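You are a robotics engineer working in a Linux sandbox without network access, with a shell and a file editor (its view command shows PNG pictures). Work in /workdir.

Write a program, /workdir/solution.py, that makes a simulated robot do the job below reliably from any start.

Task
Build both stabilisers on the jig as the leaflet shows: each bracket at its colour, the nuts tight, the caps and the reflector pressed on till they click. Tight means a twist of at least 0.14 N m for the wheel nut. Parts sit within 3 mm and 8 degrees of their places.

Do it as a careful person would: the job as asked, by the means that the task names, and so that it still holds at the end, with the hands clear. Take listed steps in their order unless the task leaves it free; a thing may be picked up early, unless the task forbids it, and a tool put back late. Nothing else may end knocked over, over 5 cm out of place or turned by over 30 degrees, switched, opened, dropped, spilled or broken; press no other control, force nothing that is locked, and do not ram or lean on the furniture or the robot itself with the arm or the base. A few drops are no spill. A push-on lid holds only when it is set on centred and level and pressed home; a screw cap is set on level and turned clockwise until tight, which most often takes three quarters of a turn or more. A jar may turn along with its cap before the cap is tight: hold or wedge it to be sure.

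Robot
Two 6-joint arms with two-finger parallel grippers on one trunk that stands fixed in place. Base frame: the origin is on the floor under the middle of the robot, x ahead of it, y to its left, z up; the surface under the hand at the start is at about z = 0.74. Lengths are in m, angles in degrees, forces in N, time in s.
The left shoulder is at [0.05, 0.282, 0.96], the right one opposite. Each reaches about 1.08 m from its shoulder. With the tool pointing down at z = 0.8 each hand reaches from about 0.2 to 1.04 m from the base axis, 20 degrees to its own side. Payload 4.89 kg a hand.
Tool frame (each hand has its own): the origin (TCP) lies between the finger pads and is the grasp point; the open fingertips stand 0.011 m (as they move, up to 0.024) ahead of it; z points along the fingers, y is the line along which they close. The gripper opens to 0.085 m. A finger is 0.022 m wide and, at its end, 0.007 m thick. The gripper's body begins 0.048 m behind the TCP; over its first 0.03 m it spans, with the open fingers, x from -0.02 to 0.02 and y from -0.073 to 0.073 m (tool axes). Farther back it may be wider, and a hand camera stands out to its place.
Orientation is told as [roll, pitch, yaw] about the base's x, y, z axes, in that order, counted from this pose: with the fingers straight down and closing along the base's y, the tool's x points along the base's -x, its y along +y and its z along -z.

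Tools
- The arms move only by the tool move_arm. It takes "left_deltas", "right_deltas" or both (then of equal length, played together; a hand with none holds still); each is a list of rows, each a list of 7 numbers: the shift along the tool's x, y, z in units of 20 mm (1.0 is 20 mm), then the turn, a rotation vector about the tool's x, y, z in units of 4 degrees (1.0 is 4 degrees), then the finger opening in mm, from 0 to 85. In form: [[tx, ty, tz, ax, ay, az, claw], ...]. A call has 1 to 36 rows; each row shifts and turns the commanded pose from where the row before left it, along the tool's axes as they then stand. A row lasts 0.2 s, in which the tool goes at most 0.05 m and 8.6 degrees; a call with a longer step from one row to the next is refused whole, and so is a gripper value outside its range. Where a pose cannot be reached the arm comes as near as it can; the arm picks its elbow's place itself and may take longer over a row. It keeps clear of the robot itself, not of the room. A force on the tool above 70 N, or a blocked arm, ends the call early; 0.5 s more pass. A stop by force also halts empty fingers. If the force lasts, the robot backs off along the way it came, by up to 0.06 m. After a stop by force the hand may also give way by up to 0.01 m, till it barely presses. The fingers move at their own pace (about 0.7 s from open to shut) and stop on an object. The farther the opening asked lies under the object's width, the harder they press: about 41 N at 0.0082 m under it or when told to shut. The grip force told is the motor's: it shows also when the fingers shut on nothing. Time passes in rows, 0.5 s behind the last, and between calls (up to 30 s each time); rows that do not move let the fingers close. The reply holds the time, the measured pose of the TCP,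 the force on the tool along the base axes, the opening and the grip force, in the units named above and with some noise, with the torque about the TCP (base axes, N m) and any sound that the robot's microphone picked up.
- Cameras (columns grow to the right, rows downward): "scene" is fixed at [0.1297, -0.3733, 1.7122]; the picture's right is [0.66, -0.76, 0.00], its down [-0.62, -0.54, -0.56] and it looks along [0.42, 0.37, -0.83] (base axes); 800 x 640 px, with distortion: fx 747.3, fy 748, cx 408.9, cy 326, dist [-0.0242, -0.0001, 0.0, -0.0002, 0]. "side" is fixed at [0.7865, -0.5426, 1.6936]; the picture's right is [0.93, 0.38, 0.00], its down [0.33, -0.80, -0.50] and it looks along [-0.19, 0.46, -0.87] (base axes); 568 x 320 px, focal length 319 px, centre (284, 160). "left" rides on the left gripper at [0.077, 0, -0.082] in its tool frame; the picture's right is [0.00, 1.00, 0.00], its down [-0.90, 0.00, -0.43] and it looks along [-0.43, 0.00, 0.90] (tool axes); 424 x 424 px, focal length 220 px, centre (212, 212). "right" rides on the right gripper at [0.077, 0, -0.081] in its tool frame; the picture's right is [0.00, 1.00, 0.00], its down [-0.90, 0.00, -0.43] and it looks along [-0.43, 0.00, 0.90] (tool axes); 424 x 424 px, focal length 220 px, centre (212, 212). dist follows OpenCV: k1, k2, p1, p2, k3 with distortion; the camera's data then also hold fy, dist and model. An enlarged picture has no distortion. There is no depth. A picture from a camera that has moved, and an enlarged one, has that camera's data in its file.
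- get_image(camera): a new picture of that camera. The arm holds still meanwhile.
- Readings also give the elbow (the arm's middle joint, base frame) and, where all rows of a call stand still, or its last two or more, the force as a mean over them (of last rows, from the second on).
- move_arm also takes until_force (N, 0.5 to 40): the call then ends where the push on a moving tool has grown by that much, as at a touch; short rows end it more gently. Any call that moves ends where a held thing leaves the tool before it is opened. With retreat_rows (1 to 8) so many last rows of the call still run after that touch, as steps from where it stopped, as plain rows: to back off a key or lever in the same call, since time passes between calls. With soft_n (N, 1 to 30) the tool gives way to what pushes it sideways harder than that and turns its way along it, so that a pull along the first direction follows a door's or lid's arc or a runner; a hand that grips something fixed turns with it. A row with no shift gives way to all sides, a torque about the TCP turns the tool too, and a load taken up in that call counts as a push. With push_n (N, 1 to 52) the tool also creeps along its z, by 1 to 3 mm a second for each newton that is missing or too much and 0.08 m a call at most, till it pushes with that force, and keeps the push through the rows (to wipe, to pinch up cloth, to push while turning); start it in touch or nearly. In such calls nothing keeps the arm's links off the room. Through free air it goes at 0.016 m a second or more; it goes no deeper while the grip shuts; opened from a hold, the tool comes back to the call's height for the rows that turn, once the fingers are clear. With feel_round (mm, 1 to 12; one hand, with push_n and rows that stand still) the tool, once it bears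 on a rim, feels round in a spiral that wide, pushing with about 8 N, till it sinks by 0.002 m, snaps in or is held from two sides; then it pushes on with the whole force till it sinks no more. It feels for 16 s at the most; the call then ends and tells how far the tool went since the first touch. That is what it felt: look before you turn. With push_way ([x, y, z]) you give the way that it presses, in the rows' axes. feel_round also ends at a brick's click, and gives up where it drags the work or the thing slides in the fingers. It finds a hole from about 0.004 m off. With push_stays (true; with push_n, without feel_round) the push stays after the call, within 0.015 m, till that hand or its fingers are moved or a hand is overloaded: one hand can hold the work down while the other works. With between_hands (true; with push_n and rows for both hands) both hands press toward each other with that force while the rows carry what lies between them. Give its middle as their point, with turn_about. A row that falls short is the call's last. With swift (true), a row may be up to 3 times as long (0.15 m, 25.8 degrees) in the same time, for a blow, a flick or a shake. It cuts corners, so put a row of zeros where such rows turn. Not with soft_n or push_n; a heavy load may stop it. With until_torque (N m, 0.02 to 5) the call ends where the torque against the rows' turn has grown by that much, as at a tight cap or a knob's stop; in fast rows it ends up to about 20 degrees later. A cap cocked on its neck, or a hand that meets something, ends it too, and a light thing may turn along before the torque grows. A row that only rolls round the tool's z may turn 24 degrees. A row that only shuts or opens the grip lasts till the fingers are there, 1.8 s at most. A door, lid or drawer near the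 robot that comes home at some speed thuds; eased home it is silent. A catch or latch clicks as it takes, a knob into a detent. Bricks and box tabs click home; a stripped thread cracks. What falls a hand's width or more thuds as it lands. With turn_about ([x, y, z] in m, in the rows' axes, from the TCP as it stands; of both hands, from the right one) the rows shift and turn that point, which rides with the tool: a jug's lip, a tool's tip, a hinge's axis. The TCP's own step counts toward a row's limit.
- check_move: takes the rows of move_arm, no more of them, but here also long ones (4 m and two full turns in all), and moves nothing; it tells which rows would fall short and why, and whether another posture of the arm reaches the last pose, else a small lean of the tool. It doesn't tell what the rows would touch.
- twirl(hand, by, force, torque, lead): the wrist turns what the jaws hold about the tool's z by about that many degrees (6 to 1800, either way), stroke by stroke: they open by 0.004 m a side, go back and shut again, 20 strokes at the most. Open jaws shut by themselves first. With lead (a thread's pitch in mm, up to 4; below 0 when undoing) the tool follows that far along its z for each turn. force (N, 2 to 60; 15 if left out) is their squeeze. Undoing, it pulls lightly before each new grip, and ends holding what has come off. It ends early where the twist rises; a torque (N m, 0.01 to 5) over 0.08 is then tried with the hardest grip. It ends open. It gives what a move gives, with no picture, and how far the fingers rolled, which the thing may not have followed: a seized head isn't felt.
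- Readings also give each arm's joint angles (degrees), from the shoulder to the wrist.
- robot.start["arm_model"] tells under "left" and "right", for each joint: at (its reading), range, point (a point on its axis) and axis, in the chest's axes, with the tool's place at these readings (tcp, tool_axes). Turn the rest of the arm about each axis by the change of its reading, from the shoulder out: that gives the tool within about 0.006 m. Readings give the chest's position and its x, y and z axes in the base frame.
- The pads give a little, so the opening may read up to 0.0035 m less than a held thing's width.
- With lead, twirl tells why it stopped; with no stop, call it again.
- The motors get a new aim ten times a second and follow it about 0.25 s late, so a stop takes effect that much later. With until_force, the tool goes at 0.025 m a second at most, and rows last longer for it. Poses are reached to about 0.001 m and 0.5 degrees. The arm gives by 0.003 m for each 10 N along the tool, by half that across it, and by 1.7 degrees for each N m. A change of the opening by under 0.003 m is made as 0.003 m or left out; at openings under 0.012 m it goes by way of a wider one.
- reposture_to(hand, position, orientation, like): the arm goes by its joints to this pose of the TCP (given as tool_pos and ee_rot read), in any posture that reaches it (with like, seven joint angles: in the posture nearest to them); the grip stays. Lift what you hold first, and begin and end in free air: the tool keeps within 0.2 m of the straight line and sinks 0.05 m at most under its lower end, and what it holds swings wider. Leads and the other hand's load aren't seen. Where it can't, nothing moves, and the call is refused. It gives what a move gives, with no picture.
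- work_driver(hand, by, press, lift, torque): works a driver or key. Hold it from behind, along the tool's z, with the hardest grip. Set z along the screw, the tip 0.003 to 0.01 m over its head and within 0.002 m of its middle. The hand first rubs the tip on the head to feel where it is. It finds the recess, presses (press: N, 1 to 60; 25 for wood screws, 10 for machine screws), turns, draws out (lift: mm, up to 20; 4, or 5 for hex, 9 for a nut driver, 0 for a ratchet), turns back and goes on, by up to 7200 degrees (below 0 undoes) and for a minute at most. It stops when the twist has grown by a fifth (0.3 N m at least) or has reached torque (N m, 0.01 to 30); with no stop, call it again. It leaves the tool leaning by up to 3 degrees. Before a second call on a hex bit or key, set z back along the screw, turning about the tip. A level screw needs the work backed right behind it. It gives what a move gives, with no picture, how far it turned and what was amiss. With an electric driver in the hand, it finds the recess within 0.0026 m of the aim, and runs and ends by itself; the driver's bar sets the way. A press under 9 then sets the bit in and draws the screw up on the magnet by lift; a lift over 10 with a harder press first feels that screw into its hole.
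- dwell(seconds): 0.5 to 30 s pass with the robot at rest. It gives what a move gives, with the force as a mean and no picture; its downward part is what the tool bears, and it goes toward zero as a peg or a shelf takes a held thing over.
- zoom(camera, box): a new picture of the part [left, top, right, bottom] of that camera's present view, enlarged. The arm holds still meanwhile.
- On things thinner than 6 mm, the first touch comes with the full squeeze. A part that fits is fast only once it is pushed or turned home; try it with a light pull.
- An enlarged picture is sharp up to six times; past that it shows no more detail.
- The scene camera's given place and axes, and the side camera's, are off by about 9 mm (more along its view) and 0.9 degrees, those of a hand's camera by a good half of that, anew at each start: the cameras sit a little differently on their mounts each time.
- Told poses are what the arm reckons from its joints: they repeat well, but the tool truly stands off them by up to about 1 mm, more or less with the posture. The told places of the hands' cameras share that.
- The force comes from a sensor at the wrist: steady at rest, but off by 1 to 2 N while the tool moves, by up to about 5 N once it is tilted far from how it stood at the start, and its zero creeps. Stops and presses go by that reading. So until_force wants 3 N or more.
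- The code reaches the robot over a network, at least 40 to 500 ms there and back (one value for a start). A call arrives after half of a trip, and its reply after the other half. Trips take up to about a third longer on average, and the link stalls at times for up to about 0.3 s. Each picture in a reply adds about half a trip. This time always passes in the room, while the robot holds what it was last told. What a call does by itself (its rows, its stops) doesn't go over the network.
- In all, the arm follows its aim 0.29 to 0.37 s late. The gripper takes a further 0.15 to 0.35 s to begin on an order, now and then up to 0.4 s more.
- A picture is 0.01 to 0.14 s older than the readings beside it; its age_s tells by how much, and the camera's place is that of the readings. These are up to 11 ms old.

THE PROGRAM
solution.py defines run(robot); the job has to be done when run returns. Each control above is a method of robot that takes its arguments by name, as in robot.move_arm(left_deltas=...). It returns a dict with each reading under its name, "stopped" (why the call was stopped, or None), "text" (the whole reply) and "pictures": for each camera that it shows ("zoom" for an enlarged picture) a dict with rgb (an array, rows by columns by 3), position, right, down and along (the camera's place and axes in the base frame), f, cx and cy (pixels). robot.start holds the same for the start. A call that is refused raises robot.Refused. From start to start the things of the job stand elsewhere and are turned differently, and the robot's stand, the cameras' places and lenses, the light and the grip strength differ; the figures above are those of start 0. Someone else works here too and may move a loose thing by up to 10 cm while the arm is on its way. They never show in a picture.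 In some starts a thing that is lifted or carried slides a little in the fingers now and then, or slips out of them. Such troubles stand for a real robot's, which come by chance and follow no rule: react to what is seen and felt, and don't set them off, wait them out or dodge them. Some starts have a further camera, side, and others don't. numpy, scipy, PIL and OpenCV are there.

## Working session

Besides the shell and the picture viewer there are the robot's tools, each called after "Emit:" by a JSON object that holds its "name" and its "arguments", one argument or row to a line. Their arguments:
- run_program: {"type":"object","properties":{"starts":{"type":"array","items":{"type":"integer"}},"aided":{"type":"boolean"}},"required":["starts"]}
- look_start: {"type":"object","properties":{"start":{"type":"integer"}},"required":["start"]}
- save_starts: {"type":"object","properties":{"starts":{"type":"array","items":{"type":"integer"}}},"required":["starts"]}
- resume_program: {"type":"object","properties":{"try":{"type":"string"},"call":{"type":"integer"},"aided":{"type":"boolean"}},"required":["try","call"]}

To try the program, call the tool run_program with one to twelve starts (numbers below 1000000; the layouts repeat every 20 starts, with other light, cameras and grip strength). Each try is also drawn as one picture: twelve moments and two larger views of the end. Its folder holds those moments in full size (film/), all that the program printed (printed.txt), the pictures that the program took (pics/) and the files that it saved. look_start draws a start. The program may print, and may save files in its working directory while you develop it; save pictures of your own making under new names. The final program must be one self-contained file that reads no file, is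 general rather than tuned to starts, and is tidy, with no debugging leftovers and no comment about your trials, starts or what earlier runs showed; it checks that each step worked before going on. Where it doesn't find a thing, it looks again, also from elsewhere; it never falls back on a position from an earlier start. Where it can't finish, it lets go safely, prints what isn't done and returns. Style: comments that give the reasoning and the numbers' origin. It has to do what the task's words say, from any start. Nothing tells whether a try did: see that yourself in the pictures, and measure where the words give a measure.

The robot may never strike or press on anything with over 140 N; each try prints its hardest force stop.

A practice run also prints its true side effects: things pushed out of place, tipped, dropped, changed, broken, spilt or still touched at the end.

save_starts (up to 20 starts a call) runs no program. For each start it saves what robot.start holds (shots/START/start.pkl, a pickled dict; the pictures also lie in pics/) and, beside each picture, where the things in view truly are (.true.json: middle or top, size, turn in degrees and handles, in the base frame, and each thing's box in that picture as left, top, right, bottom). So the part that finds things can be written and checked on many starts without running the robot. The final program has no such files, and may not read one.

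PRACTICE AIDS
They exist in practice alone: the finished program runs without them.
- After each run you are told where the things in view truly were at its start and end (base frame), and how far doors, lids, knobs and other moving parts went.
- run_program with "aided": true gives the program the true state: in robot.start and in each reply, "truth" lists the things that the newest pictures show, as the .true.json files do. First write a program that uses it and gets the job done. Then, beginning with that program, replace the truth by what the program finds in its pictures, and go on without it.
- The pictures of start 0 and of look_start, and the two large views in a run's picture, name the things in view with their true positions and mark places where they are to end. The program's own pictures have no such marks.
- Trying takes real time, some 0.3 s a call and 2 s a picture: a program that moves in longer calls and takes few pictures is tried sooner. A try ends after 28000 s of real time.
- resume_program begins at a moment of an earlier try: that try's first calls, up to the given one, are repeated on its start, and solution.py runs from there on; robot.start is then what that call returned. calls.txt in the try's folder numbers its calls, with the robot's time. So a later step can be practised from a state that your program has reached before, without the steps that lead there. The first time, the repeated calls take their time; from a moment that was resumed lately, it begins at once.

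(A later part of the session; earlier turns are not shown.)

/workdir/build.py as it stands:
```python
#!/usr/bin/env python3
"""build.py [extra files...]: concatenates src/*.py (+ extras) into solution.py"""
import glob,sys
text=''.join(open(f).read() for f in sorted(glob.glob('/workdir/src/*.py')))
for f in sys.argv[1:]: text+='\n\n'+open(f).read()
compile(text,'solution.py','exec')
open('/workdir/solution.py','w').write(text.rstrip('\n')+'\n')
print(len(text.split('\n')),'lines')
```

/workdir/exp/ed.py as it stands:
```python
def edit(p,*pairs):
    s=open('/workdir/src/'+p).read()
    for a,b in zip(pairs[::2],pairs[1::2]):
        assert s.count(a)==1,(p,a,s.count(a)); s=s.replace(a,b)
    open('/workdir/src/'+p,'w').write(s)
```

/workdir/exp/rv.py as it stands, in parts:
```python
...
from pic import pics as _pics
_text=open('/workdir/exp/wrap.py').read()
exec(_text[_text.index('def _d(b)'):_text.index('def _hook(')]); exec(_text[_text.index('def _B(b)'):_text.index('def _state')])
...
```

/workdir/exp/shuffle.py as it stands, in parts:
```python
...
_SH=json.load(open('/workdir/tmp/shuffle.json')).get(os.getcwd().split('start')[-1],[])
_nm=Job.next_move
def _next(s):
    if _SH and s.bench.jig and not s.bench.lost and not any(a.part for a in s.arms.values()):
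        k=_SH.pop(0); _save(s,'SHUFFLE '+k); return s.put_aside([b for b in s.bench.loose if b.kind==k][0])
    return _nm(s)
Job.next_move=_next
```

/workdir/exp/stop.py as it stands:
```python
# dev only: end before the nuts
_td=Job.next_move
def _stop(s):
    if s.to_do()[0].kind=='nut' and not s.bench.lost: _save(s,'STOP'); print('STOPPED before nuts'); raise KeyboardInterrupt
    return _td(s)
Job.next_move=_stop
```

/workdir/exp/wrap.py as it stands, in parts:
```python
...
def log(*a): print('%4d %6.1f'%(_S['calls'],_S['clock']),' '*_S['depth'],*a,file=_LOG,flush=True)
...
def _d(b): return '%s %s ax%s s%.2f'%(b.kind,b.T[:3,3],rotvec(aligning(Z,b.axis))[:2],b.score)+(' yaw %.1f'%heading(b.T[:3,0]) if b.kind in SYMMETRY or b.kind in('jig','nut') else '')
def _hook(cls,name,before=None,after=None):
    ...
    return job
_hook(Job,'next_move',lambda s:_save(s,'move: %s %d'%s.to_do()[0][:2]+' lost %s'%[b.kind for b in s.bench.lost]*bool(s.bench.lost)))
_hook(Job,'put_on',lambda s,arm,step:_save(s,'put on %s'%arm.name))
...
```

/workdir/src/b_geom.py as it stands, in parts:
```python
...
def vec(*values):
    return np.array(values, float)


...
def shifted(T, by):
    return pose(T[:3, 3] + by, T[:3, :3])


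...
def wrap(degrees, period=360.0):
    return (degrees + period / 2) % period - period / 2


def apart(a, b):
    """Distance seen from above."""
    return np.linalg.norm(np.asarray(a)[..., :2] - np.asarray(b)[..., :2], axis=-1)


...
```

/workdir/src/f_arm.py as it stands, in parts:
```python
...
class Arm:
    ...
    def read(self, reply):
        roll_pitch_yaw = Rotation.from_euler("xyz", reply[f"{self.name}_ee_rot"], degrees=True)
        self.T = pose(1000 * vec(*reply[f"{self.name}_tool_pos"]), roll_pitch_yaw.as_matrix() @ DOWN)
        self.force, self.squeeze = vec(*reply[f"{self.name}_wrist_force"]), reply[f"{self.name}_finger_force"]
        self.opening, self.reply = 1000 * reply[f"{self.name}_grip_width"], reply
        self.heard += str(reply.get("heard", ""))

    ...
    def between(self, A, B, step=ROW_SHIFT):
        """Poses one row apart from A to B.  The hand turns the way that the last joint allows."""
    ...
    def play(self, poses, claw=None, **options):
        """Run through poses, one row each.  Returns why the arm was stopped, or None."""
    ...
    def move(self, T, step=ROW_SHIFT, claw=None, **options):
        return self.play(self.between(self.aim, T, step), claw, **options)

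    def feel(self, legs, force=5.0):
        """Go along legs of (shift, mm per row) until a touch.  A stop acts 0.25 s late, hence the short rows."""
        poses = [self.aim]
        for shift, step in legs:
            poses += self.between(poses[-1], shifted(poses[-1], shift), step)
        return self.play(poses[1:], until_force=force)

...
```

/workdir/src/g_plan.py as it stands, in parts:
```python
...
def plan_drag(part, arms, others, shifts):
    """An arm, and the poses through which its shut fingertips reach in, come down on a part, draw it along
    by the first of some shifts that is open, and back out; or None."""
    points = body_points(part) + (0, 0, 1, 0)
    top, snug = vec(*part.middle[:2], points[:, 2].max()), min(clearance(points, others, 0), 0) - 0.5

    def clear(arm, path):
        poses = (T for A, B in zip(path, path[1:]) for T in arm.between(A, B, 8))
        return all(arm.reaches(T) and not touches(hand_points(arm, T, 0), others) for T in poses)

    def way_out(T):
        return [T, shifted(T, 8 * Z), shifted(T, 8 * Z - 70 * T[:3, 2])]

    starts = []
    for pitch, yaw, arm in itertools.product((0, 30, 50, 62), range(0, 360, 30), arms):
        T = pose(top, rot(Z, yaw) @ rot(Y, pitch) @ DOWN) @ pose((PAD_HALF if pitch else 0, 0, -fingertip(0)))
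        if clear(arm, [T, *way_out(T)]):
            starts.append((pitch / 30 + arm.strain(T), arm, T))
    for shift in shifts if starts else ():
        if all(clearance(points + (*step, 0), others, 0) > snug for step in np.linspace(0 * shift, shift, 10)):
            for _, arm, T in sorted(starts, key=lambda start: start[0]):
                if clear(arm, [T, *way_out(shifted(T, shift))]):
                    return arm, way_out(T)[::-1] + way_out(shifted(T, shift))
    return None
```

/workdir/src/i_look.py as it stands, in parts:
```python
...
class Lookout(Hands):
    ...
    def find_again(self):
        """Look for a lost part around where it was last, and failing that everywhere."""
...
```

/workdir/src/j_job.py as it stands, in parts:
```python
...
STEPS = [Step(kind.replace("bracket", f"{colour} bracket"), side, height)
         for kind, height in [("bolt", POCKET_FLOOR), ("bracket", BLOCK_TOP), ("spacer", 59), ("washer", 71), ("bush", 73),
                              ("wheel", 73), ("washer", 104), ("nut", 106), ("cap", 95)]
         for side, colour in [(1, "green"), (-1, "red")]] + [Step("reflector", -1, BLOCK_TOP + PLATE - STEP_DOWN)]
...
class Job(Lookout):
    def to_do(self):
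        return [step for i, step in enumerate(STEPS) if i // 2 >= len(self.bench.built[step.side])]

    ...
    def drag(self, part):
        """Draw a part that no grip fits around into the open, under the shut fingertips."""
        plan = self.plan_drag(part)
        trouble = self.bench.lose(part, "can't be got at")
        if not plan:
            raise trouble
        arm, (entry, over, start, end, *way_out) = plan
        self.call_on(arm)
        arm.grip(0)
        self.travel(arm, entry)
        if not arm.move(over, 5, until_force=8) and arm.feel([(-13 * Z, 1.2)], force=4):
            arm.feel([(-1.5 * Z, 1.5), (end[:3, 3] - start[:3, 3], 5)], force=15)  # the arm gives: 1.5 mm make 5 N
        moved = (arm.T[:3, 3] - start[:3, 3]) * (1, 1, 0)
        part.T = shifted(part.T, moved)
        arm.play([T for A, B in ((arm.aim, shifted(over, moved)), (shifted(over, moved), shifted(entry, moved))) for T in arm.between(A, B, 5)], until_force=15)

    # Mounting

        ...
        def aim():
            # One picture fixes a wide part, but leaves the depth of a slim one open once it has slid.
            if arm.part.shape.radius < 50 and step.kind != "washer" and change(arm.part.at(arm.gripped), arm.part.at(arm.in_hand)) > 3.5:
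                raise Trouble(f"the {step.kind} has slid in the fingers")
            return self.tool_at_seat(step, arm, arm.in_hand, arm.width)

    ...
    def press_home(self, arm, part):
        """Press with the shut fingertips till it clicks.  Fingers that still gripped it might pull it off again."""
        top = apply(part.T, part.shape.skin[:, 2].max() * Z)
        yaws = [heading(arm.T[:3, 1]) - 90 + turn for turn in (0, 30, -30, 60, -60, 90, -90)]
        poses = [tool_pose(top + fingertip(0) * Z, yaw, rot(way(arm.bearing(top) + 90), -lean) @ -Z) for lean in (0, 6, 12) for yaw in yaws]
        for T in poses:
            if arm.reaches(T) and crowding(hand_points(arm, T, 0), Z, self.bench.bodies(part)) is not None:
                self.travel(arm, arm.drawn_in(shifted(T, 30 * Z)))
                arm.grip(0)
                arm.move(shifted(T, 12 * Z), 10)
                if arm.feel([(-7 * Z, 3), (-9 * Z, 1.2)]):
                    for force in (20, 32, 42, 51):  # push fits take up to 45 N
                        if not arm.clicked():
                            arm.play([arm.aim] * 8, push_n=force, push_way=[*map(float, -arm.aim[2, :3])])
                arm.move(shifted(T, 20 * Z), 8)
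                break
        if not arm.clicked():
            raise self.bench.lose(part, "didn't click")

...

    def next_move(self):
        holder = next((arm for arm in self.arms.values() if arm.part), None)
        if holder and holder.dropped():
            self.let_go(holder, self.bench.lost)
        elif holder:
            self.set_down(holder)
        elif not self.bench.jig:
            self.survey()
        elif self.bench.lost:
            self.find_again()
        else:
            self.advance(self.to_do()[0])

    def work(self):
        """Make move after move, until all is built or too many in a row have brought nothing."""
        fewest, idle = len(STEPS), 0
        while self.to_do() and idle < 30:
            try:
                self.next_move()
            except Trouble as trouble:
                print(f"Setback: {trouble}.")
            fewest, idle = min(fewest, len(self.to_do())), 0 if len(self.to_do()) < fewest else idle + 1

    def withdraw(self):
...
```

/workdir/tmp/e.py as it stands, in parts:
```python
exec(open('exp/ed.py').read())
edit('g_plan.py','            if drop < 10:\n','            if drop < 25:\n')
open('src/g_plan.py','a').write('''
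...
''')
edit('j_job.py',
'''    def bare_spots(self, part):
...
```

```bash
cd /workdir; cat src/f_arm.py; cat exp/ed.py; ls runs/024_start4/cp_* | tr '\n' ' '
```

```text
# ------------------------------------------------------------------------------------ an arm and its camera

DOWN = np.diag([-1.0, 1.0, -1.0])  # the tool's axes at roll, pitch and yaw 0
ROW_SHIFT, ROW_TURN, MAX_ROWS = 46.0, 8.2, 36  # a row may go 50 mm and 8.6 degrees
CROSSING = 330.0  # how far a hand may go over to the other arm's side, which waits 280 mm further out
STICKING = np.repeat([0.6, 0.3], 3)  # the joints stick: the tool stands about this far off its aim (mm, degrees)


class Trouble(Exception):
    """A step went wrong; it calls for a new look and another go."""


def tool_pose(p, yaw=0.0, z_axis=-Z):
    return pose(p, aligning(-Z, z_axis) @ rot(Z, yaw) @ DOWN)


class Arm:
    def __init__(self, robot, name):
        self.robot, self.name, self.side = robot, name, 1 if name == "left" else -1
        self.heard = ""
        self.read(robot.start)
        self.aim, self.doubt, self.claw = self.T, np.diag(STICKING ** 2) / 4, round(min(self.opening, 85.0))
        self.part, self.width = None, 0.0  # what it holds
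        self.gripped = self.in_hand = None  # that part's pose in the tool frame, at first and as last seen
        self.lens = View.of(robot.start["pictures"][name])
        self.mount, self.correction, self.wood = inv(self.T) @ self.lens.told, np.eye(4), None
        # Link lengths of this six-joint arm, from the joint axes that the robot tells.
        model, chest = robot.start["arm_model"][name], 1000 * vec(*robot.start["chest position"])
        points, axes = 1000 * np.array(model["point"]) + chest, np.array(model["axis"])
        tcp = 1000 * vec(*model["tcp"]) + chest
        self.shoulder, self.roll_limit = points[0], model["range"][6][1]
        self.barred = []  # places of the wrist that the robot would not go to
        self.hand_length = np.linalg.norm(np.cross(points[5] - tcp, axes[5]))
        wrist = tcp - self.hand_length * self.T[:3, 2]
        self.offset = (wrist - self.shoulder) @ axes[1]
        self.knuckle = np.linalg.norm(np.cross(wrist - points[4], axes[4]))
        self.span = sum(np.linalg.norm(np.cross(points[j] - points[i], axes[1])) for i, j in ((1, 3), (3, 4)))

    def read(self, reply):
        roll_pitch_yaw = Rotation.from_euler("xyz", reply[f"{self.name}_ee_rot"], degrees=True)
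        self.T = pose(1000 * vec(*reply[f"{self.name}_tool_pos"]), roll_pitch_yaw.as_matrix() @ DOWN)
        self.force, self.squeeze = vec(*reply[f"{self.name}_wrist_force"]), reply[f"{self.name}_finger_force"]
        self.opening, self.reply = 1000 * reply[f"{self.name}_grip_width"], reply
        self.heard += str(reply.get("heard", ""))

    # Kinematics

    def bearing(self, wrist):
        """Heading of the plane in which the arm bends."""
        d = wrist - self.shoulder
        return heading(d) - np.degrees(np.arcsin(np.clip(self.offset / np.hypot(d[0], d[1]), -1, 1)))

    def joints(self, T):
        """For a tool pose: the wrist's middle, the fifth axis, and the axis about which the arm bends."""
        wrist = T[:3, 3] - self.hand_length * T[:3, 2]
        across = way(self.bearing(wrist) + 90)
        return wrist, unit(np.cross(T[:3, 2], across)), across

    def posture(self, T):
        """For a tool pose: mm of reach to spare, and how far the hand is rolled from its middle position."""
        wrist, fifth, across = self.joints(T)
        stretch = np.linalg.norm(np.cross(wrist - self.knuckle * fifth - self.shoulder, across))
        return min(self.span - stretch, stretch - 190), np.degrees(np.arctan2(-fifth @ T[:3, 1], -fifth @ T[:3, 0]))

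    def reaches(self, T, spare=3.0):
        """Whether the arm can take a pose; the robot keeps the wrist 300 mm off the other shoulder, and off the trunk."""
        left, roll = self.posture(T)
        if left < spare or abs(roll) > self.roll_limit - 5 or self.side * T[1, 3] < -CROSSING:
            return False
        balls = self.links(T)[:, :3]
        clear = apart(balls, self.shoulder * (1, -1, 1)).min() > 300 and balls[:, 0].min() > 150
        return clear and all(np.linalg.norm(balls[1] - place) > 60 for place in self.barred)

    def strain(self, T):
        """Cost of a pose: a stretched arm is less exact, and a long roll takes time."""
        left, roll = self.posture(T)
        return (roll / 140) ** 2 + max(0, 1 - left / 50)

    def drawn_in(self, T):
        """The pose, pulled towards the shoulder as far as it takes to reach it."""
        for _ in range(40):
            if self.posture(T)[0] > 6 or apart(T[:3, 3], self.shoulder) < 500:
                break
            T = shifted(T, 8 * way(heading(self.shoulder - T[:3, 3])))
        return T

    def links(self, T):
        """Balls (x, y, z, radius) that hold the wrist joints; the forearm only rises from there."""
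        wrist, fifth, across = self.joints(T)
        knuckle = wrist - self.knuckle * fifth
        return np.insert([wrist + 25 * fifth, wrist, knuckle, knuckle - self.offset * across], 3, 62, axis=1)

    def between(self, A, B, step=ROW_SHIFT):
        """Poses one row apart from A to B.  The hand turns the way that the last joint allows."""
        ends = []
        for T in (A, B):
            lean = aligning(-Z, T[:3, 2])
            expected = self.bearing(T[:3, 3] - self.hand_length * T[:3, 2]) + self.posture(T)[1]
            ends.append([*T[:3, 3], *rotvec(lean), expected + wrap(heading(lean.T @ T[:3, 1]) - 90 - expected)])
        count = max(1, int(np.ceil(np.linalg.norm(B[:3, 3] - A[:3, 3]) / step)))
        while True:
            poses = [pose(e[:3], rot(e[3:6]) @ rot(Z, e[6]) @ DOWN) for e in np.linspace(*ends, count + 1)]
            turn = max(np.linalg.norm(rotvec(a[:3, :3].T @ b[:3, :3])) for a, b in zip(poses, poses[1:]))
            if turn <= ROW_TURN:
                return poses[1:]
            count = max(count + 1, int(count * min(turn / ROW_TURN, 10)))

    # Motion

    def play(self, poses, claw=None, **options):
        """Run through poses, one row each.  Returns why the arm was stopped, or None."""
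        self.claw = self.claw if claw is None else float(np.clip(claw, 0, 85))
        for first in range(0, len(poses), MAX_ROWS):
            rows, before = [], self.aim
            for T in poses[first:first + MAX_ROWS]:
                step, self.aim = inv(self.aim) @ T, T
                rows.append([*map(float, step[:3, 3] / 20), *map(float, rotvec(step[:3, :3]) / 4), self.claw])
            try:
                self.read(self.robot.move_arm(**{f"{self.name}_deltas": rows}, **options))
            except self.robot.Refused as refusal:
                self.aim = before
                raise Trouble(f"a move was refused: {refusal}")
            self.track(before, cut_short=self.reply["stopped"] or "push_n" in options)
            if self.part and self.dropped():
                raise Trouble(f"the {self.part.kind} slipped out of the fingers")
            if self.reply["stopped"]:
                break
        return self.reply["stopped"]

    def track(self, before, cut_short):
        """Follow the commanded pose, from which rows count but which is not told, with a Kalman filter.

        A third of a degree of doubt about its turn makes 3 mm over half a metre."""
        spread, shift = np.eye(6), self.aim[:3, 3] - before[:3, 3]
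        spread[:3, 3:] = np.radians(np.cross(np.eye(3), shift).T)
        doubt = spread @ self.doubt @ spread.T + np.diag(STICKING / 10) ** 2
        miss = np.concatenate([self.T[:3, 3] - self.aim[:3, 3], rotvec(self.T[:3, :3] @ self.aim[:3, :3].T)])
        if np.linalg.norm(miss[3:]) > 2 or np.linalg.norm(miss[:3]) > 6 and not cut_short:
            doubt += 1e4 * np.eye(6)
        elif cut_short:  # it then lies somewhere along the way
            doubt[:3, :3] += 1e4 * np.outer(unit(miss[:3]), unit(miss[:3])) + 0.1 * np.eye(3)
        gain = doubt @ np.linalg.inv(doubt + np.diag(STICKING * max(1, np.linalg.norm(self.force) / 3)) ** 2)
        self.doubt, miss = doubt - gain @ doubt, gain @ miss
        self.aim = pose(self.aim[:3, 3] + miss[:3], rot(miss[3:]) @ self.aim[:3, :3])

    def twirl(self, **options):
        self.read(self.robot.twirl(hand=self.name, **options))
        self.aim, self.doubt, self.claw = self.T, np.diag(STICKING ** 2), self.opening

    def clicked(self):
        """Whether a part has been heard to snap home, and not to pop off since."""
        return max(self.heard.rfind("snap"), self.heard.rfind("click")) > self.heard.rfind("pop")

    def dropped(self):
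        return self.opening < self.width - 3.5 or self.squeeze < 5

    def move(self, T, step=ROW_SHIFT, claw=None, **options):
        return self.play(self.between(self.aim, T, step), claw, **options)

    def feel(self, legs, force=5.0):
        """Go along legs of (shift, mm per row) until a touch.  A stop acts 0.25 s late, hence the short rows."""
        poses = [self.aim]
        for shift, step in legs:
            poses += self.between(poses[-1], shifted(poses[-1], shift), step)
        return self.play(poses[1:], until_force=force)

    def settle(self, T, within=0.2):
        """Bring the tool, as read, onto a pose: the joints stick, so the aim has to lead them a little."""
        for _ in range(3):
            miss = T[:3, 3] - self.T[:3, 3]
            if np.hypot(miss[0], miss[1]) < within:
                break
            self.play([shifted(self.aim, np.clip(miss, -1.5, 1.5))], until_force=8)

    def grip(self, claw):
        self.play([self.aim], claw)

    # Pictures

    def fingers(self, T):
        return Body("gripper", T, gripper_shape(round(self.opening), whole=False))

    def load(self, T):
        """What the hand holds, if anything, with the tool at T."""
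        return [self.part.at(T @ self.in_hand)] if self.part else []

    def preview(self, T):
        """The view that the camera would have with the tool at T."""
        view = View(T @ self.mount @ self.correction, self.lens.f, self.lens.centre, self.lens.size)
        view.screens = [self.fingers(T), *self.load(T)]
        return view

    def zoom(self, box):
        view = View.of(self.robot.zoom(camera=self.name, box=[float(b) for b in box])["pictures"]["zoom"])
        self.T = view.told @ inv(self.mount)  # newer than the last reading, after which the arm still settled
        view.T, view.screens, view.arm = view.told @ self.correction, [self.fingers(self.T), *self.load(self.T)], self
        return view

    def picture(self, points=None, margin=0.0):
        """A picture of everything in view, or enlarged (six times at most) to show points with a margin in mm."""
        view, size = self.preview(self.T), self.lens.size
        if points is None:
            return self.zoom([0, 0, *size])
        pixels = view.project(points)
        half = np.ptp(pixels, axis=0).max() / 2 + margin * view.scale(points.mean(axis=0))
        half = np.clip(half, size.min() / 12, size.min() / 2)
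        middle = np.clip((pixels.min(axis=0) + pixels.max(axis=0)) / 2, half, size - half)
        return self.zoom(np.clip([*(middle - half), *(middle + half)], 0, np.tile(size, 2)))

    def panorama(self):
        """The two thirds of the view that the fingers leave free, put together from six threefold enlargements."""
        whole, (width, height) = self.picture(), self.lens.size.astype(int)
        rgb = cv2.resize(whole.rgb, None, fx=3, fy=3)[:2 * height]
        for row, column in itertools.product(range(2), range(3)):
            tile = self.zoom(vec(column * width, row * height, (column + 1) * width, (row + 1) * height) / 3).rgb
            place = rgb[row * height:(row + 1) * height, column * width:(column + 1) * width]
            place[:] = np.clip(tile * (place.mean(axis=(0, 1)) / tile.mean(axis=(0, 1))), 0, 255)  # each has its own exposure
        view = View(whole.T, 3 * whole.f, 3 * whole.centre, vec(3 * width, 2 * height), rgb)
        view.told, view.screens, view.arm = whole.told, whole.screens, self
        return view

    def find_pads(self):
        """Pose of the wide open pads in the camera's frame.  The camera may be 15 mm off its told place."""
        pads, fits = Body("pads", self.T), []
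        views = [self.picture(apply(self.T, PAD_EDGES[side * PAD_EDGES[:, 1] > 0, :3]), 14) for side in (1, -1)]
        for view in views:
            view.T, view.screens = view.told, []
        for guess in itertools.product(range(-12, 13, 4), range(-8, 9, 4), range(-15, 16, 6)):
            fits.append(pads.at(self.T @ pose(guess)))
        fits = sorted(fits, key=lambda body: -agreement(body, views, slack=1.2))[:12]
        best = max((refine(body, views, (6, 6, 6, 0.4, 0.4, 0.4), prior=self.T) for body in fits), key=lambda body: body.score)
        if best.score < 0.5:
            raise Trouble("can't make out the finger pads")
        return inv(views[0].told) @ best.T


def matched_rays(views):
    """For pairs of views, the rays (camera axes) to bits of texture that both show."""
    sift, features, pairs = cv2.SIFT_create(1500, contrastThreshold=0.012), [], []
    for view in views:
        keys, descriptors = sift.detectAndCompute(cv2.cvtColor(view.rgb, cv2.COLOR_RGB2GRAY), None)
        features.append((np.array([k.pt for k in keys]) - 0.25, descriptors))  # SIFT's doubling shifts by 1/4 pixel
    for i, j in itertools.combinations(range(len(views)), 2):
        a, b, (pa, da), (pb, db) = views[i], views[j], features[i], features[j]
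        if min(len(pa), len(pb)) > 10 and 20 < np.linalg.norm(a.eye - b.eye) < 350:
            matches = [m for m, other in cv2.BFMatcher().knnMatch(da, db, k=2) if m.distance < 0.75 * other.distance]
            ra, rb = a.rays(pa[[m.queryIdx for m in matches]]), b.rays(pb[[m.trainIdx for m in matches]])
            # Rays that miss widely are wrong matches, and parallel ones lie on the fingers.
            normals = np.cross(ra, rb)
            keep = (np.abs(normals @ unit(b.eye - a.eye)) < 0.025) & (np.linalg.norm(normals, axis=1) > 0.1)
            pairs.append((i, ra[keep] @ a.T[:3, :3], j, rb[keep] @ b.T[:3, :3]))
    return pairs


def calibrate(arms, pads, views):
    """Find how each hand's camera sits off its told place.

    The pads fix its position.  Its turn follows from this: rays to the same bit of texture must meet,
    and most meet on the table.  Each picture may be off by a little more, as the told poses are."""
    pairs = matched_rays(views)

    def placed(turns):
        turns = turns.reshape(-1, 3)
        corrections = {arm: pose(inv(arm.mount)[:3, 3] - rot(t) @ seen[:3, 3], rot(t)) for arm, seen, t in zip(arms, pads, turns)}
        return corrections, [view.told @ corrections[view.arm] @ pose(R=rot(t)) for view, t in zip(views, turns[len(arms):])]

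    def misses(turns):
        """In mm on the table: across the line between the cameras, and along it."""
        poses, out = placed(turns)[1], []
        for i, ra, j, rb in pairs:
            (A, ra), (B, rb) = ((T[:3, 3], rays @ T[:3, :3].T) for T, rays in ((poses[i], ra), (poses[j], rb)))
            landed = [eye + rays * (TABLE - eye[2]) / rays[:, 2:] for eye, rays in ((A, ra), (B, rb))]
            out.append(np.column_stack([400 * np.cross(ra, rb) @ unit(B - A), (landed[0] - landed[1]) @ unit(B - A)]))
        return np.vstack(out)

    turns, stiffness = np.zeros(3 * (len(arms) + len(views))), np.repeat([0.3] * len(arms) + [12.0] * len(views), 3)
    for slack, on_table in (2.0, 0), (0.6, 0), (0.6, 2.5), (0.4, 1.5):
        for _ in range(3):
            miss = misses(turns)
            weight = ((np.abs(miss) < (np.inf, on_table)) / (1 + (miss / slack) ** 2) ** 2).ravel()
            J = np.array([(misses(turns + 1e-3 * e) - miss).ravel() * 1e3 for e in np.eye(len(turns))])
            turns = turns - np.linalg.solve(J * weight @ J.T + np.diag(stiffness ** 2), J * weight @ miss.ravel() + stiffness ** 2 * turns)
    corrections, poses = placed(turns)
    for view, T in zip(views, poses):
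        view.T, view.arm.correction = T, corrections[view.arm]

def edit(p,*pairs):
    s=open('/workdir/src/'+p).read()
    for a,b in zip(pairs[::2],pairs[1::2]):
        assert s.count(a)==1,(p,a,s.count(a)); s=s.replace(a,b)
    open('/workdir/src/'+p,'w').write(s)
runs/024_start4/cp_0.pkl runs/024_start4/cp_104.pkl runs/024_start4/cp_119.pkl runs/024_start4/cp_129.pkl runs/024_start4/cp_143.pkl runs/024_start4/cp_153.pkl runs/024_start4/cp_167.pkl runs/024_start4/cp_178.pkl runs/024_start4/cp_193.pkl runs/024_start4/cp_203.pkl runs/024_start4/cp_217.pkl runs/024_start4/cp_231.pkl runs/024_start4/cp_246.pkl runs/024_start4/cp_260.pkl runs/024_start4/cp_275.pkl runs/024_start4/cp_286.pkl runs/024_start4/cp_301.pkl runs/024_start4/cp_324.pkl runs/024_start4/cp_339.pkl runs/024_start4/cp_353.pkl runs/024_start4/cp_368.pkl runs/024_start4/cp_379.pkl runs/024_start4/cp_394.pkl runs/024_start4/cp_408.pkl runs/024_start4/cp_423.pkl runs/024_start4/cp_437.pkl runs/024_start4/cp_452.pkl runs/024_start4/cp_466.pkl runs/024_start4/cp_481.pkl runs/024_start4/cp_495.pkl runs/024_start4/cp_510.pkl runs/024_start4/cp_521.pkl runs/024_start4/cp_536.pkl runs/024_start4/cp_550.pkl runs/024_start4/cp_565.pkl runs/024_start4/cp_575.pkl runs/024_start4/cp_585.pkl runs/024_start4/cp_599.pkl runs/024_start4/cp_609.pkl runs/024_start4/cp_623.pkl runs/024_start4/cp_633.pkl runs/024_start4/cp_643.pkl runs/024_start4/cp_653.pkl runs/024_start4/cp_663.pkl runs/024_start4/cp_673.pkl runs/024_start4/cp_683.pkl runs/024_start4/cp_693.pkl runs/024_start4/cp_703.pkl runs/024_start4/cp_713.pkl runs/024_start4/cp_727.pkl runs/024_start4/cp_737.pkl runs/024_start4/cp_751.pkl runs/024_start4/cp_761.pkl runs/024_start4/cp_771.pkl runs/024_start4/cp_785.pkl runs/024_start4/cp_796.pkl 
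```

```bash
cd /workdir; cat > /tmp/e1.py <<'EOF'
exec(open('exp/ed.py').read())
edit('j_job.py',
'''        arm, (entry, over, start, end, *way_out) = plan
''','''        arm, (entry, over, start, end) = plan
''',
'''        moved = (arm.T[:3, 3] - start[:3, 3]) * (1, 1, 0)
        part.T = shifted(part.T, moved)
        arm.play([T for A, B in ((arm.aim, shifted(over, moved)), (shifted(over, moved), shifted(entry, moved))) for T in arm.between(A, B, 5)], until_force=15)
''','''        moved = (arm.T[:3, 3] - start[:3, 3]) * (1, 1, 0)
        part.T = shifted(part.T, moved)
        for T in (over, entry):
            arm.move(shifted(T, moved), 5, until_force=15)
''',
'''    def next_move(self):
''','''    def next_move(self, stuck):
''',
'''        elif not self.bench.jig:
''','''        elif stuck or not self.bench.jig:
''',
'''        """Make move after move, until all is built or too many in a row have brought nothing."""
        fewest, idle = len(STEPS), 0
        while self.to_do() and idle < 30:
            try:
                self.next_move()
            except Trouble as trouble:
''','''        """Make move after move, until all is built or too many in a row have brought nothing.

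        Clearing a crowded part takes up to ten moves; past that, the bench is not as it is thought to be."""
        fewest, idle = len(STEPS), 0
        while self.to_do() and idle < 36:
            try:
                self.next_move(stuck=idle in (13, 25))
            except (Trouble, self.robot.Refused, ValueError, IndexError) as trouble:  # the last two: a fit with no data
''')
edit('g_plan.py',
'''    """An arm, and the poses through which its shut fingertips reach in, come down on a part, draw it along
    by the first of some shifts that is open, and back out; or None."""''',
'''    """An arm, and the poses through which its shut fingertips reach in, come down on a part and draw it along
    by the first of some shifts that is open; or None."""''',
'''way_out(T)[::-1] + way_out(shifted(T, shift))''','''way_out(T)[::-1] + [shifted(T, shift)]''')
EOF
python3 /tmp/e1.py
python3 - <<'EOF'
p='/workdir/exp/wrap.py'; s=open(p).read()
s=s.replace("_hook(Job,'next_move',lambda s:_save","_nm=Job.next_move\ndef _nm2(s,stuck=False):\n    try: return _nm(s,stuck)\n    except Trouble: raise\n    except Exception: log('!! TROUBLE BUG',traceback.format_exc()); print('BUG'); raise\nJob.next_move=_nm2\n_hook(Job,'drag',lambda s,p:log('drag',_d(p)))\n_hook(Job,'next_move',lambda s,**k:_save")
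open(p,'w').write(s)
p='/workdir/exp/stop.py'; s=open(p).read()
s=s.replace("def _stop(s):","def _stop(s,**k):").replace("_td(s)","_td(s,**k)")
open(p,'w').write(s)
EOF
grep -E "==|TROUBLE|found" runs/024_start4/log.txt | sed -n '33,50p' | cut -c1-150; grep -E "==|TROUBLE|found" runs/024_start9/log.txt | sed -n '5,16p' | cut -c1-150; grep -E "==|TROUBLE|found" runs/024_start0/log.txt | grep -n -B3 -A3 "cp 552" | cut -c1-150;  grep -E "==|TROUBLE|found" runs/024_start13/log.txt | grep -B3 -A3 "cp 523" | cut -c1-150
```

```text
 481  690.0  == put on right  [cp 481] cpu 108 real 719
 495  710.1  == move: wheel 1  [cp 495] cpu 109 real 739
 510  736.8  == put on left  [cp 510] cpu 110 real 755
 521  754.8  == move: wheel -1  [cp 521] cpu 111 real 780
 536  780.1  == put on right  [cp 536] cpu 112 real 796
 550  800.7  == move: washer 1  [cp 550] cpu 112 real 821
 565  836.8  !! TROUBLE the washer didn't come between the fingers
 565  836.8  == move: washer 1 lost ['washer']  [cp 565] cpu 123 real 853
 575  844.6  found washer [359.87  46.57 739.75] ax[0. 0.] s0.77
 575  844.6  == move: washer 1  [cp 575] cpu 125 real 861
 575  844.6  !! TROUBLE the washer can't be got at
 575  844.6  == move: washer 1 lost ['washer']  [cp 575] cpu 166 real 909
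 585  882.7  found washer [399.62 148.76 740.15] ax[-0. -0.] s0.76
 585  882.7  == move: washer 1  [cp 585] cpu 166 real 928
 599  911.9  !! TROUBLE the washer didn't come between the fingers
 599  911.9  == move: washer 1 lost ['washer']  [cp 599] cpu 178 real 965
 609  919.9  found washer [402.89 141.78 740.15] ax[0. 0.] s0.75
 609  919.9  == move: washer 1  [cp 609] cpu 179 real 972
 129  109.0  == SHUFFLE green bracket  [cp 129] cpu 44 real 236
 143  136.0  == move: bolt 1 lost ['green bracket']  [cp 143] cpu 45 real 257
 150  142.9  !! TROUBLE the arm fell short of its goal
 150  142.9  == move: bolt 1 lost ['green bracket']  [cp 150] cpu 45 real 262
 157  149.1  !! TROUBLE the arm fell short of its goal
 157  149.1  == move: bolt 1 lost ['green bracket']  [cp 157] cpu 45 real 267
 164  155.5  !! TROUBLE the arm fell short of its goal
 164  155.5  == move: bolt 1 lost ['green bracket']  [cp 164] cpu 45 real 272
 171  161.6  !! TROUBLE the arm fell short of its goal
 171  161.6  == move: bolt 1 lost ['green bracket']  [cp 171] cpu 45 real 276
 178  167.7  !! TROUBLE the arm fell short of its goal
 178  167.7  == move: bolt 1 lost ['green bracket']  [cp 178] cpu 45 real 281
49- 540  839.1  == move: bush -1  [cp 540] cpu 87 real 754
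50- 542  842.5  == move: bush -1 lost ['bush']  [cp 542] cpu 87 real 755
51- 552  851.0  found bush [663.61   9.32 756.47] ax[ 29.94 -83.93] s0.66
52: 552  851.0  == move: bush -1  [cp 552] cpu 89 real 762
53- 552  851.0  !! TROUBLE the bush can't be got at
54: 552  851.0  == move: bush -1 lost ['bush']  [cp 552] cpu 126 real 801
55- 562  891.9  found bush [663.91   9.25 756.44] ax[ 29.75 -84.36] s0.65
56- 562  891.9  == move: bush -1  [cp 562] cpu 127 real 820
57- 562  891.9  !! TROUBLE the bush can't be got at
 480  759.5  == put on left  [cp 480] cpu 126 real 786
 494  781.7  == move: wheel -1  [cp 494] cpu 126 real 809
 509  809.3  == put on right  [cp 509] cpu 127 real 825
 523  830.4  == move: washer 1  [cp 523] cpu 128 real 848
 538  858.7  !! TROUBLE the washer didn't come between the fingers
 538  858.7  == move: washer 1 lost ['washer']  [cp 538] cpu 131 real 869
 548  867.2  found washer [389.98  33.05 763.31] ax[0. 0.] s0.86
```

```bash
cd /workdir; cat > tmp/x.py <<'EOF'
def resumed(job):
    if os.getcwd().endswith('start4'):
        w=min((p for p in job.bench.loose if p.kind=='washer'),key=lambda p:apart(p.middle,vec(400,149,0)))
        try: job.drag(w)
        except Trouble as t: print(t)
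EOF
echo '{"4":["/workdir/runs/024_start4",585],"0":["/workdir/runs/024_start0",552],"13":["/workdir/runs/024_start13",523],"9":["/workdir/runs/024_start9",143]}' > tmp/resume.json; rm -f tmp/verbose; python3 build.py exp/wrap.py tmp/x.py exp/stop.py; ls runs | tail -8
```

```text
2238 lines
025_start13
026_start4
027_start4
028_start4
029_start4
030_start9
031_start9
032_start4
```

Emit:
{"name": "resume_program", "arguments": {
  "try": "024_start4",
  "call": 585
}}

```text
start 4: the program ran to its end; ended at 1004 s after 76 calls; force stops 0; side effects: none; picture: runs/033_start4/film.png
truly, at the start (base frame, m): wheel bolt middle [0.542, 0.249, 0.785], turned -82.0 degrees; green-banded bracket middle [0.678, 0.284, 0.77], turned -175.0 degrees; thick spacer middle [0.784, 0.245, 0.746], turned -12.0 degrees; wheel washer middle [0.529, 0.348, 0.759], turned -82.0 degrees; brass bush middle [0.509, 0.116, 0.755], turned 49.0 degrees; stabiliser wheel middle [0.839, 0.385, 0.755], turned 14.0 degrees; wheel washer middle [0.491, 0.242, 0.759], turned -82.0 degrees; wheel bolt middle [0.611, -0.125, 0.785], turned -97.0 degrees; red-banded bracket middle [0.689, -0.174, 0.77], turned 3.0 degrees; thick spacer middle [0.521, -0.054, 0.746], turned 139.0 degrees; wheel washer middle [0.599, -0.225, 0.759], turned -97.0 degrees; brass bush middle [0.736, -0.314, 0.755], turned -35.0 degrees; stabiliser wheel middle [0.85, -0.3, 0.755], turned -48.0 degrees; wheel washer middle [0.56, -0.119, 0.759], turned -97.0 degrees; wheel nut middle [0.484, 0.291, 0.763], turned -82.0 degrees; hub cap middle [0.58, 0.455, 0.754], turned -99.0 degrees
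truly, at the end (base frame, m): wheel bolt middle [0.746, 0.115, 0.824], turned -90.0 degrees; green-banded bracket middle [0.675, 0.115, 0.778], turned -90.0 degrees; wheel washer middle [0.745, 0.115, 0.846], turned -41.0 degrees; stabiliser wheel middle [0.747, 0.114, 0.829], turned -12.0 degrees; wheel washer middle [0.744, -0.035, 0.846], turned 130.0 degrees; wheel bolt middle [0.744, -0.034, 0.824], turned -90.0 degrees; red-banded bracket middle [0.674, -0.035, 0.778], turned -90.0 degrees; brass bush middle [0.744, -0.034, 0.829], turned -34.0 degrees; stabiliser wheel middle [0.745, -0.034, 0.829], turned -31.0 degrees; wheel nut middle [0.459, 0.029, 0.745], turned -120.0 degrees; hub cap middle [0.58, 0.455, 0.754], turned -99.0 degrees; wheel nut middle [0.553, -0.168, 0.763], turned -97.0 degrees; hub cap middle [0.503, -0.219, 0.759], turned -111.0 degrees; round reflector middle [0.42, -0.132, 0.749], turned 169.0 degrees; bracket rest middle [0.689, -0.185, 0.764], turned -87.0 degrees; stabiliser parts board middle [0.576, -0.196, 0.752], turned -97.0 degrees
STOPPED before nuts
CRASH
```

Emit:
{"name": "resume_program", "arguments": {
  "try": "024_start0",
  "call": 552
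}}

```text
start 0: the program ran to its end; ended at 1214 s after 207 calls; force stops 0; side effects: none; picture: runs/034_start0/film.png
truly, at the start (base frame, m): wheel bolt middle [0.492, 0.188, 0.785], turned -99.0 degrees; green-banded bracket middle [0.628, 0.268, 0.77], turned 173.0 degrees; thick spacer middle [0.416, 0.317, 0.75], turned -104.0 degrees; wheel washer middle [0.507, 0.286, 0.759], turned -99.0 degrees; brass bush middle [0.474, 0.043, 0.755], turned -42.0 degrees; stabiliser wheel middle [0.75, 0.411, 0.755], turned 80.0 degrees; wheel washer middle [0.441, 0.195, 0.759], turned -99.0 degrees; wheel bolt middle [0.574, -0.15, 0.785], turned -93.0 degrees; red-banded bracket middle [0.65, -0.193, 0.77], turned -1.0 degrees; thick spacer middle [0.701, -0.132, 0.746], turned 102.0 degrees; wheel washer middle [0.568, -0.25, 0.759], turned -93.0 degrees; brass bush middle [0.603, 0.046, 0.763], turned 121.0 degrees; stabiliser wheel middle [0.818, -0.268, 0.755], turned 33.0 degrees; wheel washer middle [0.522, -0.147, 0.759], turned -93.0 degrees; wheel nut middle [0.448, 0.245, 0.763], turned -99.0 degrees; hub cap middle [0.366, 0.397, 0.754], turned -148.0 degrees
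truly, at the end (base frame, m): wheel bolt middle [0.695, 0.115, 0.824], turned -90.0 degrees; green-banded bracket middle [0.625, 0.115, 0.778], turned -90.0 degrees; wheel washer middle [0.695, 0.116, 0.813], turned -125.0 degrees; brass bush middle [0.695, 0.116, 0.829], turned -35.0 degrees; stabiliser wheel middle [0.696, 0.116, 0.829], turned 52.0 degrees; wheel washer middle [0.695, 0.115, 0.846], turned -106.0 degrees; wheel bolt middle [0.695, -0.035, 0.824], turned -30.0 degrees; red-banded bracket middle [0.625, -0.036, 0.778], turned -90.0 degrees; thick spacer middle [0.696, 0.116, 0.806], turned 113.0 degrees; wheel washer middle [0.695, -0.035, 0.813], turned -75.0 degrees; brass bush middle [0.695, -0.035, 0.829], turned 113.0 degrees; stabiliser wheel middle [0.695, -0.036, 0.829], turned 53.0 degrees; wheel washer middle [0.695, -0.035, 0.846], turned -90.0 degrees; wheel nut middle [0.448, 0.245, 0.763], turned -99.0 degrees; hub cap middle [0.366, 0.397, 0.754], turned -148.0 degrees; hub cap middle [0.39, -0.184, 0.754], turned 116.0 degrees
Setback: the bush slipped out of the fingers.
STOPPED before nuts
CRASH
```

Emit:
{"name": "resume_program", "arguments": {
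  "try": "024_start13",
  "call": 523
}}

```text
start 13: the program ran to its end; ended at 916 s after 55 calls; force stops 0; side effects: none; picture: runs/035_start13/film.png
truly, at the start (base frame, m): wheel bolt middle [0.444, 0.035, 0.785], turned -92.0 degrees; green-banded bracket middle [0.619, 0.198, 0.77], turned -162.0 degrees; thick spacer middle [0.571, -0.119, 0.754], turned -135.0 degrees; wheel washer middle [0.446, 0.135, 0.759], turned -92.0 degrees; brass bush middle [0.598, 0.358, 0.755], turned 60.0 degrees; stabiliser wheel middle [0.783, 0.249, 0.755], turned -61.0 degrees; wheel washer middle [0.392, 0.037, 0.759], turned -92.0 degrees; wheel bolt middle [0.566, -0.25, 0.785], turned -90.0 degrees; red-banded bracket middle [0.629, -0.195, 0.754], turned -91.0 degrees; thick spacer middle [0.643, -0.093, 0.754], turned 30.0 degrees; wheel washer middle [0.566, -0.35, 0.759], turned -90.0 degrees; brass bush middle [0.74, -0.21, 0.755], turned 144.0 degrees; stabiliser wheel middle [0.803, -0.406, 0.755], turned 161.0 degrees; wheel washer middle [0.514, -0.25, 0.759], turned -90.0 degrees; wheel nut middle [0.393, 0.087, 0.763], turned -92.0 degrees; hub cap middle [0.368, 0.227, 0.759], turned -19.0 degrees
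truly, at the end (base frame, m): wheel bolt middle [0.694, 0.015, 0.824], turned -89.0 degrees; green-banded bracket middle [0.624, 0.015, 0.778], turned -90.0 degrees; stabiliser wheel middle [0.695, 0.016, 0.829], turned -76.0 degrees; wheel washer middle [0.694, 0.015, 0.846], turned -75.0 degrees; wheel bolt middle [0.694, -0.134, 0.824], turned -90.0 degrees; red-banded bracket middle [0.623, -0.135, 0.778], turned -90.0 degrees; brass bush middle [0.694, -0.134, 0.829], turned 146.0 degrees; stabiliser wheel middle [0.694, -0.134, 0.829], turned -169.0 degrees; wheel washer middle [0.694, -0.134, 0.846], turned -60.0 degrees; wheel nut middle [0.393, 0.087, 0.763], turned -92.0 degrees; hub cap middle [0.368, 0.227, 0.759], turned -20.0 degrees; wheel nut middle [0.514, -0.3, 0.763], turned -90.0 degrees; hub cap middle [0.327, -0.215, 0.754], turned -124.0 degrees; round reflector middle [0.586, -0.455, 0.749], turned -48.0 degrees; leaflet middle [0.884, -0.06, 0.873], turned -90.0 degrees; bracket rest middle [0.645, -0.305, 0.764], turned -90.0 degrees
STOPPED before nuts
CRASH
```

Emit:
{"name": "resume_program", "arguments": {
  "try": "024_start9",
  "call": 143
}}

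```text
start 9: the program ran to its end; ended at 842 s after 429 calls; force stops 0; side effects: none; picture: runs/036_start9/film.png
truly, at the start (base frame, m): wheel bolt middle [0.459, 0.175, 0.785], turned -108.0 degrees; green-banded bracket middle [0.695, 0.288, 0.77], turned -172.0 degrees; thick spacer middle [0.463, 0.038, 0.746], turned -6.0 degrees; wheel washer middle [0.49, 0.27, 0.759], turned -108.0 degrees; brass bush middle [0.584, 0.197, 0.755], turned 96.0 degrees; stabiliser wheel middle [0.84, 0.341, 0.755], turned -117.0 degrees; wheel washer middle [0.409, 0.191, 0.759], turned -108.0 degrees; wheel bolt middle [0.624, -0.175, 0.785], turned -91.0 degrees; red-banded bracket middle [0.734, -0.227, 0.77], turned 17.0 degrees; thick spacer middle [0.686, -0.001, 0.754], turned 85.0 degrees; wheel washer middle [0.623, -0.275, 0.759], turned -91.0 degrees; brass bush middle [0.426, -0.23, 0.755], turned -54.0 degrees; stabiliser wheel middle [0.88, -0.341, 0.755], turned 67.0 degrees; wheel washer middle [0.572, -0.174, 0.759], turned -91.0 degrees; wheel nut middle [0.425, 0.239, 0.763], turned -108.0 degrees; hub cap middle [0.439, 0.316, 0.764], turned 65.0 degrees
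truly, at the end (base frame, m): wheel bolt middle [0.744, 0.115, 0.824], turned -90.0 degrees; green-banded bracket middle [0.673, 0.115, 0.778], turned -90.0 degrees; thick spacer middle [0.744, 0.115, 0.806], turned 3.0 degrees; wheel washer middle [0.745, -0.035, 0.846], turned 115.0 degrees; brass bush middle [0.744, 0.115, 0.829], turned 85.0 degrees; stabiliser wheel middle [0.744, 0.115, 0.829], turned -139.0 degrees; wheel bolt middle [0.745, -0.035, 0.824], turned -90.0 degrees; red-banded bracket middle [0.675, -0.035, 0.778], turned -90.0 degrees; thick spacer middle [0.746, -0.036, 0.806], turned 96.0 degrees; wheel washer middle [0.745, -0.036, 0.813], turned -75.0 degrees; brass bush middle [0.745, -0.035, 0.829], turned -51.0 degrees; stabiliser wheel middle [0.745, -0.035, 0.829], turned 91.0 degrees; wheel washer middle [0.744, 0.115, 0.846], turned -60.0 degrees; wheel nut middle [0.425, 0.239, 0.763], turned -108.0 degrees; hub cap middle [0.439, 0.316, 0.764], turned 65.0 degrees; wheel nut middle [0.572, -0.224, 0.763], turned -91.0 degrees
STOPPED before nuts
CRASH
```

```bash
cd /workdir; head -30 runs/033_start4/log.txt | cut -c1-220; echo; grep -E "==|TROUBLE|found|set down|put aside|pick" runs/034_start0/log.txt | cut -c1-150 | head -20
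```

```text
 585    0.0  drag washer [399.62 148.76 740.15] ax[-0. -0.] s0.76
 585    0.0  !! TROUBLE the washer can't be got at
 589  895.1    > move_arm {'until_force': 4} | stopped in row the force on the tool changed by  [] [399.5 148.8 766.2] F [-0.9, -0.7, 1.5] M [0.09, -0.1, 0.03] 0.0 -9.4
 590  896.4    > move_arm {'until_force': 15} | stopped in row the force on the tool changed by  [] [400.8 148.1 765.9] F [-0.9, -0.7, 2.6] M [0.0, -0.18, 0.01] 0.0 -9.3
 592  901.2  == move: washer 1 lost ['washer']  [cp 592] cpu 2 real 15
 592  901.2  find again washer [400.8  148.1  740.15] ax[-0. -0.] s0.76
 600  907.9  found washer [399.89 148.84 740.19] ax[-0. -0.] s0.75
 600  907.9  == move: washer 1  [cp 600] cpu 3 real 20
 604  913.5  measure bolt [745.41 115.56 789.47] ax[-0.18 -0.28] s0.76 yaw 119.1 moved [-1.2   1.06  0.11] 
 608  917.9  measure washer [400.24 147.85 739.58] ax[-0.39  0.23] s0.71 moved [ 0.35 -0.99 -0.61] 
 608  917.9  pick washer left cost 7.24 open 38 [412.65 143.53 761.53] tilt 62 posture [223.88   0.44]
 611  923.8    > move_arm {'until_force': 5.0} | stopped in row the force on the tool changed by  [] [412.7 143.5 760.5] F [-1.1, -1.1, 3.3] M [-0.03, -0.34, -0.11] 0.0376 0.6
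 616  930.2  in hand [-11.61  -0.18  22.05] lean [  0.12 -62.37] s0.65 moved 0.85 w 27.2
 616  930.2  == put on left  [cp 616] cpu 5 real 39
 618  934.4  in hand [-11.59  -0.18  22.1 ] lean [  0.13 -62.4 ] s0.56 moved 0.07 w 27.2
 623  939.3  settle [-0.06  0.36 -0.11] -> [-0.16  0.36  0.89]
 624  942.7    > move_arm {'until_force': 5.0} | stopped in row the force on the tool changed by  [] [752.3 127.7 865.7] F [0.0, -0.4, 2.0] M [0.18, -0.06, 0.03] 0.0272 36.5
 624  942.7  lowered: short 0.11 F [ 0.  -0.4  2. ] at [752.3 127.7 865.7] posture [85.69 36.48]
 630  949.9  measure washer [744.84 116.44 843.99] ax[-0.33 -0.04] s0.78 moved [-0.24  0.66 -1.09] 
 630  949.9  == move: washer -1  [cp 630] cpu 5 real 69
 635  963.2  measure bolt [744.7  -34.9  788.16] ax[-0.21 -0.2 ] s0.76 yaw -57.8 moved [-0.3  -0.65  0.03] 
 639  969.3  measure washer [358.54  47.84 738.62] ax[-0.5   0.48] s0.72 moved [-1.33  1.27 -1.12] 
 639  969.3  pick washer right cost 7.26 open 38 [366.73  58.13 761.53] tilt 62 posture [94.85  2.66]
 642  975.3    > move_arm {'until_force': 5.0} | stopped in row the force on the tool changed by  [] [365.6  58.7 759.9] F [0.2, 1.7, 4.0] M [0.18, -0.2, 0.09] 0.038 -2.6
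 647  983.9  in hand [-11.46   0.08  21.32] lean [  0.06 -62.29] s0.57 moved 0.40 w 27.2
 647  983.9  == put on right  [cp 647] cpu 7 real 93
 649  988.9  in hand [-11.55   0.    21.29] lean [  0.05 -62.31] s0.78 moved 0.13 w 27.2
 654  993.8  settle [ 0.09 -0.43 -0.12] -> [ 0.39 -0.33 -0.12]
 655  997.2    > move_arm {'until_force': 5.0} | stopped in row the force on the tool changed by  [] [751.3 -46.4 865.4] F [-1.1, -3.0, -2.0] M [0.59, 0.08, -0.35] 0.0272 43.1
 655  997.2  lowered: short 1.52 F [-1.1 -3.  -2. ] at [751.3 -46.4 865.4] posture [ 79.48 -43.05]

 552    0.0  == move: bush -1 lost ['bush']  [cp 552] cpu 1 real 532
 562  860.2  found bush [663.7    9.47 756.05] ax[ 30.04 -83.85] s0.64
 562  860.2  == move: bush -1  [cp 562] cpu 2 real 539
 562  860.2  put aside bush [663.7    9.47 756.05] ax[ 30.04 -83.85] s0.64
 567  892.0  pick bush left cost 13.92 open 41 [647.96  11.91 779.23] tilt 20 posture [272.13 -50.14]
 573  908.3  set down bush
 577  918.2  == move: bush -1 lost ['bush']  [cp 577] cpu 28 real 601
 587  930.5  found bush [463.91  10.49 748.01] ax[ 56.88 -71.76] s0.54
 587  930.5  == move: bush -1  [cp 587] cpu 29 real 610
 595  941.5  pick bush left cost 5.76 open 25 [435.87 -14.11 763.  ] tilt 60 posture [299.96 -81.52]
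 601  951.3  == put on left  [cp 601] cpu 30 real 625
 602  955.5  !! TROUBLE the bush slipped out of the fingers
 602  955.5  == move: bush -1  [cp 602] cpu 30 real 630
 604  958.8  == move: bush -1 lost ['bush']  [cp 604] cpu 30 real 631
 614  970.8  found bush [586.92  14.3  756.26] ax[88.93 11.83] s0.57
 614  970.8  == move: bush -1  [cp 614] cpu 32 real 639
 623  992.6  pick bush right cost 7.10 open 25 [586.83  20.64 773.43] tilt 60 posture [78.   34.54]
 629 1003.3  == put on right  [cp 629] cpu 34 real 661
 643 1028.9  == move: wheel 1  [cp 643] cpu 35 real 690
 652 1047.0  pick wheel left cost 1.08 open 42 [750.8  410.52 786.24] tilt 0 posture [235.04   1.95]
```

```bash
cd /workdir; cat > /tmp/e1.py <<'EOF'
exec(open('exp/ed.py').read())
edit('j_job.py',
'''            arm.feel([(-1.5 * Z, 1.5), (end[:3, 3] - start[:3, 3], 5)], force=15)  # the arm gives: 1.5 mm make 5 N
''','''            arm.press(arm.between(arm.aim, shifted(arm.aim, end[:3, 3] - start[:3, 3]), 4), 5)
''',
'''                            arm.play([arm.aim] * 8, push_n=force, push_way=[*map(float, -arm.aim[2, :3])])
''','''                            arm.press([arm.aim] * 8, force)
''')
edit('f_arm.py',
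'''    def settle(self, T, within=0.2):
''','''    def press(self, poses, force):
        """Run through poses while pressing straight down."""
        self.play(poses, push_n=force, push_way=[*map(float, -self.aim[2, :3])])

    def settle(self, T, within=0.2):
''')
EOF
python3 /tmp/e1.py; cat >> tmp/x.py <<'EOF'
        job.find_again(); raise KeyboardInterrupt
EOF
python3 build.py exp/wrap.py tmp/x.py exp/stop.py
```

```text
2243 lines
```

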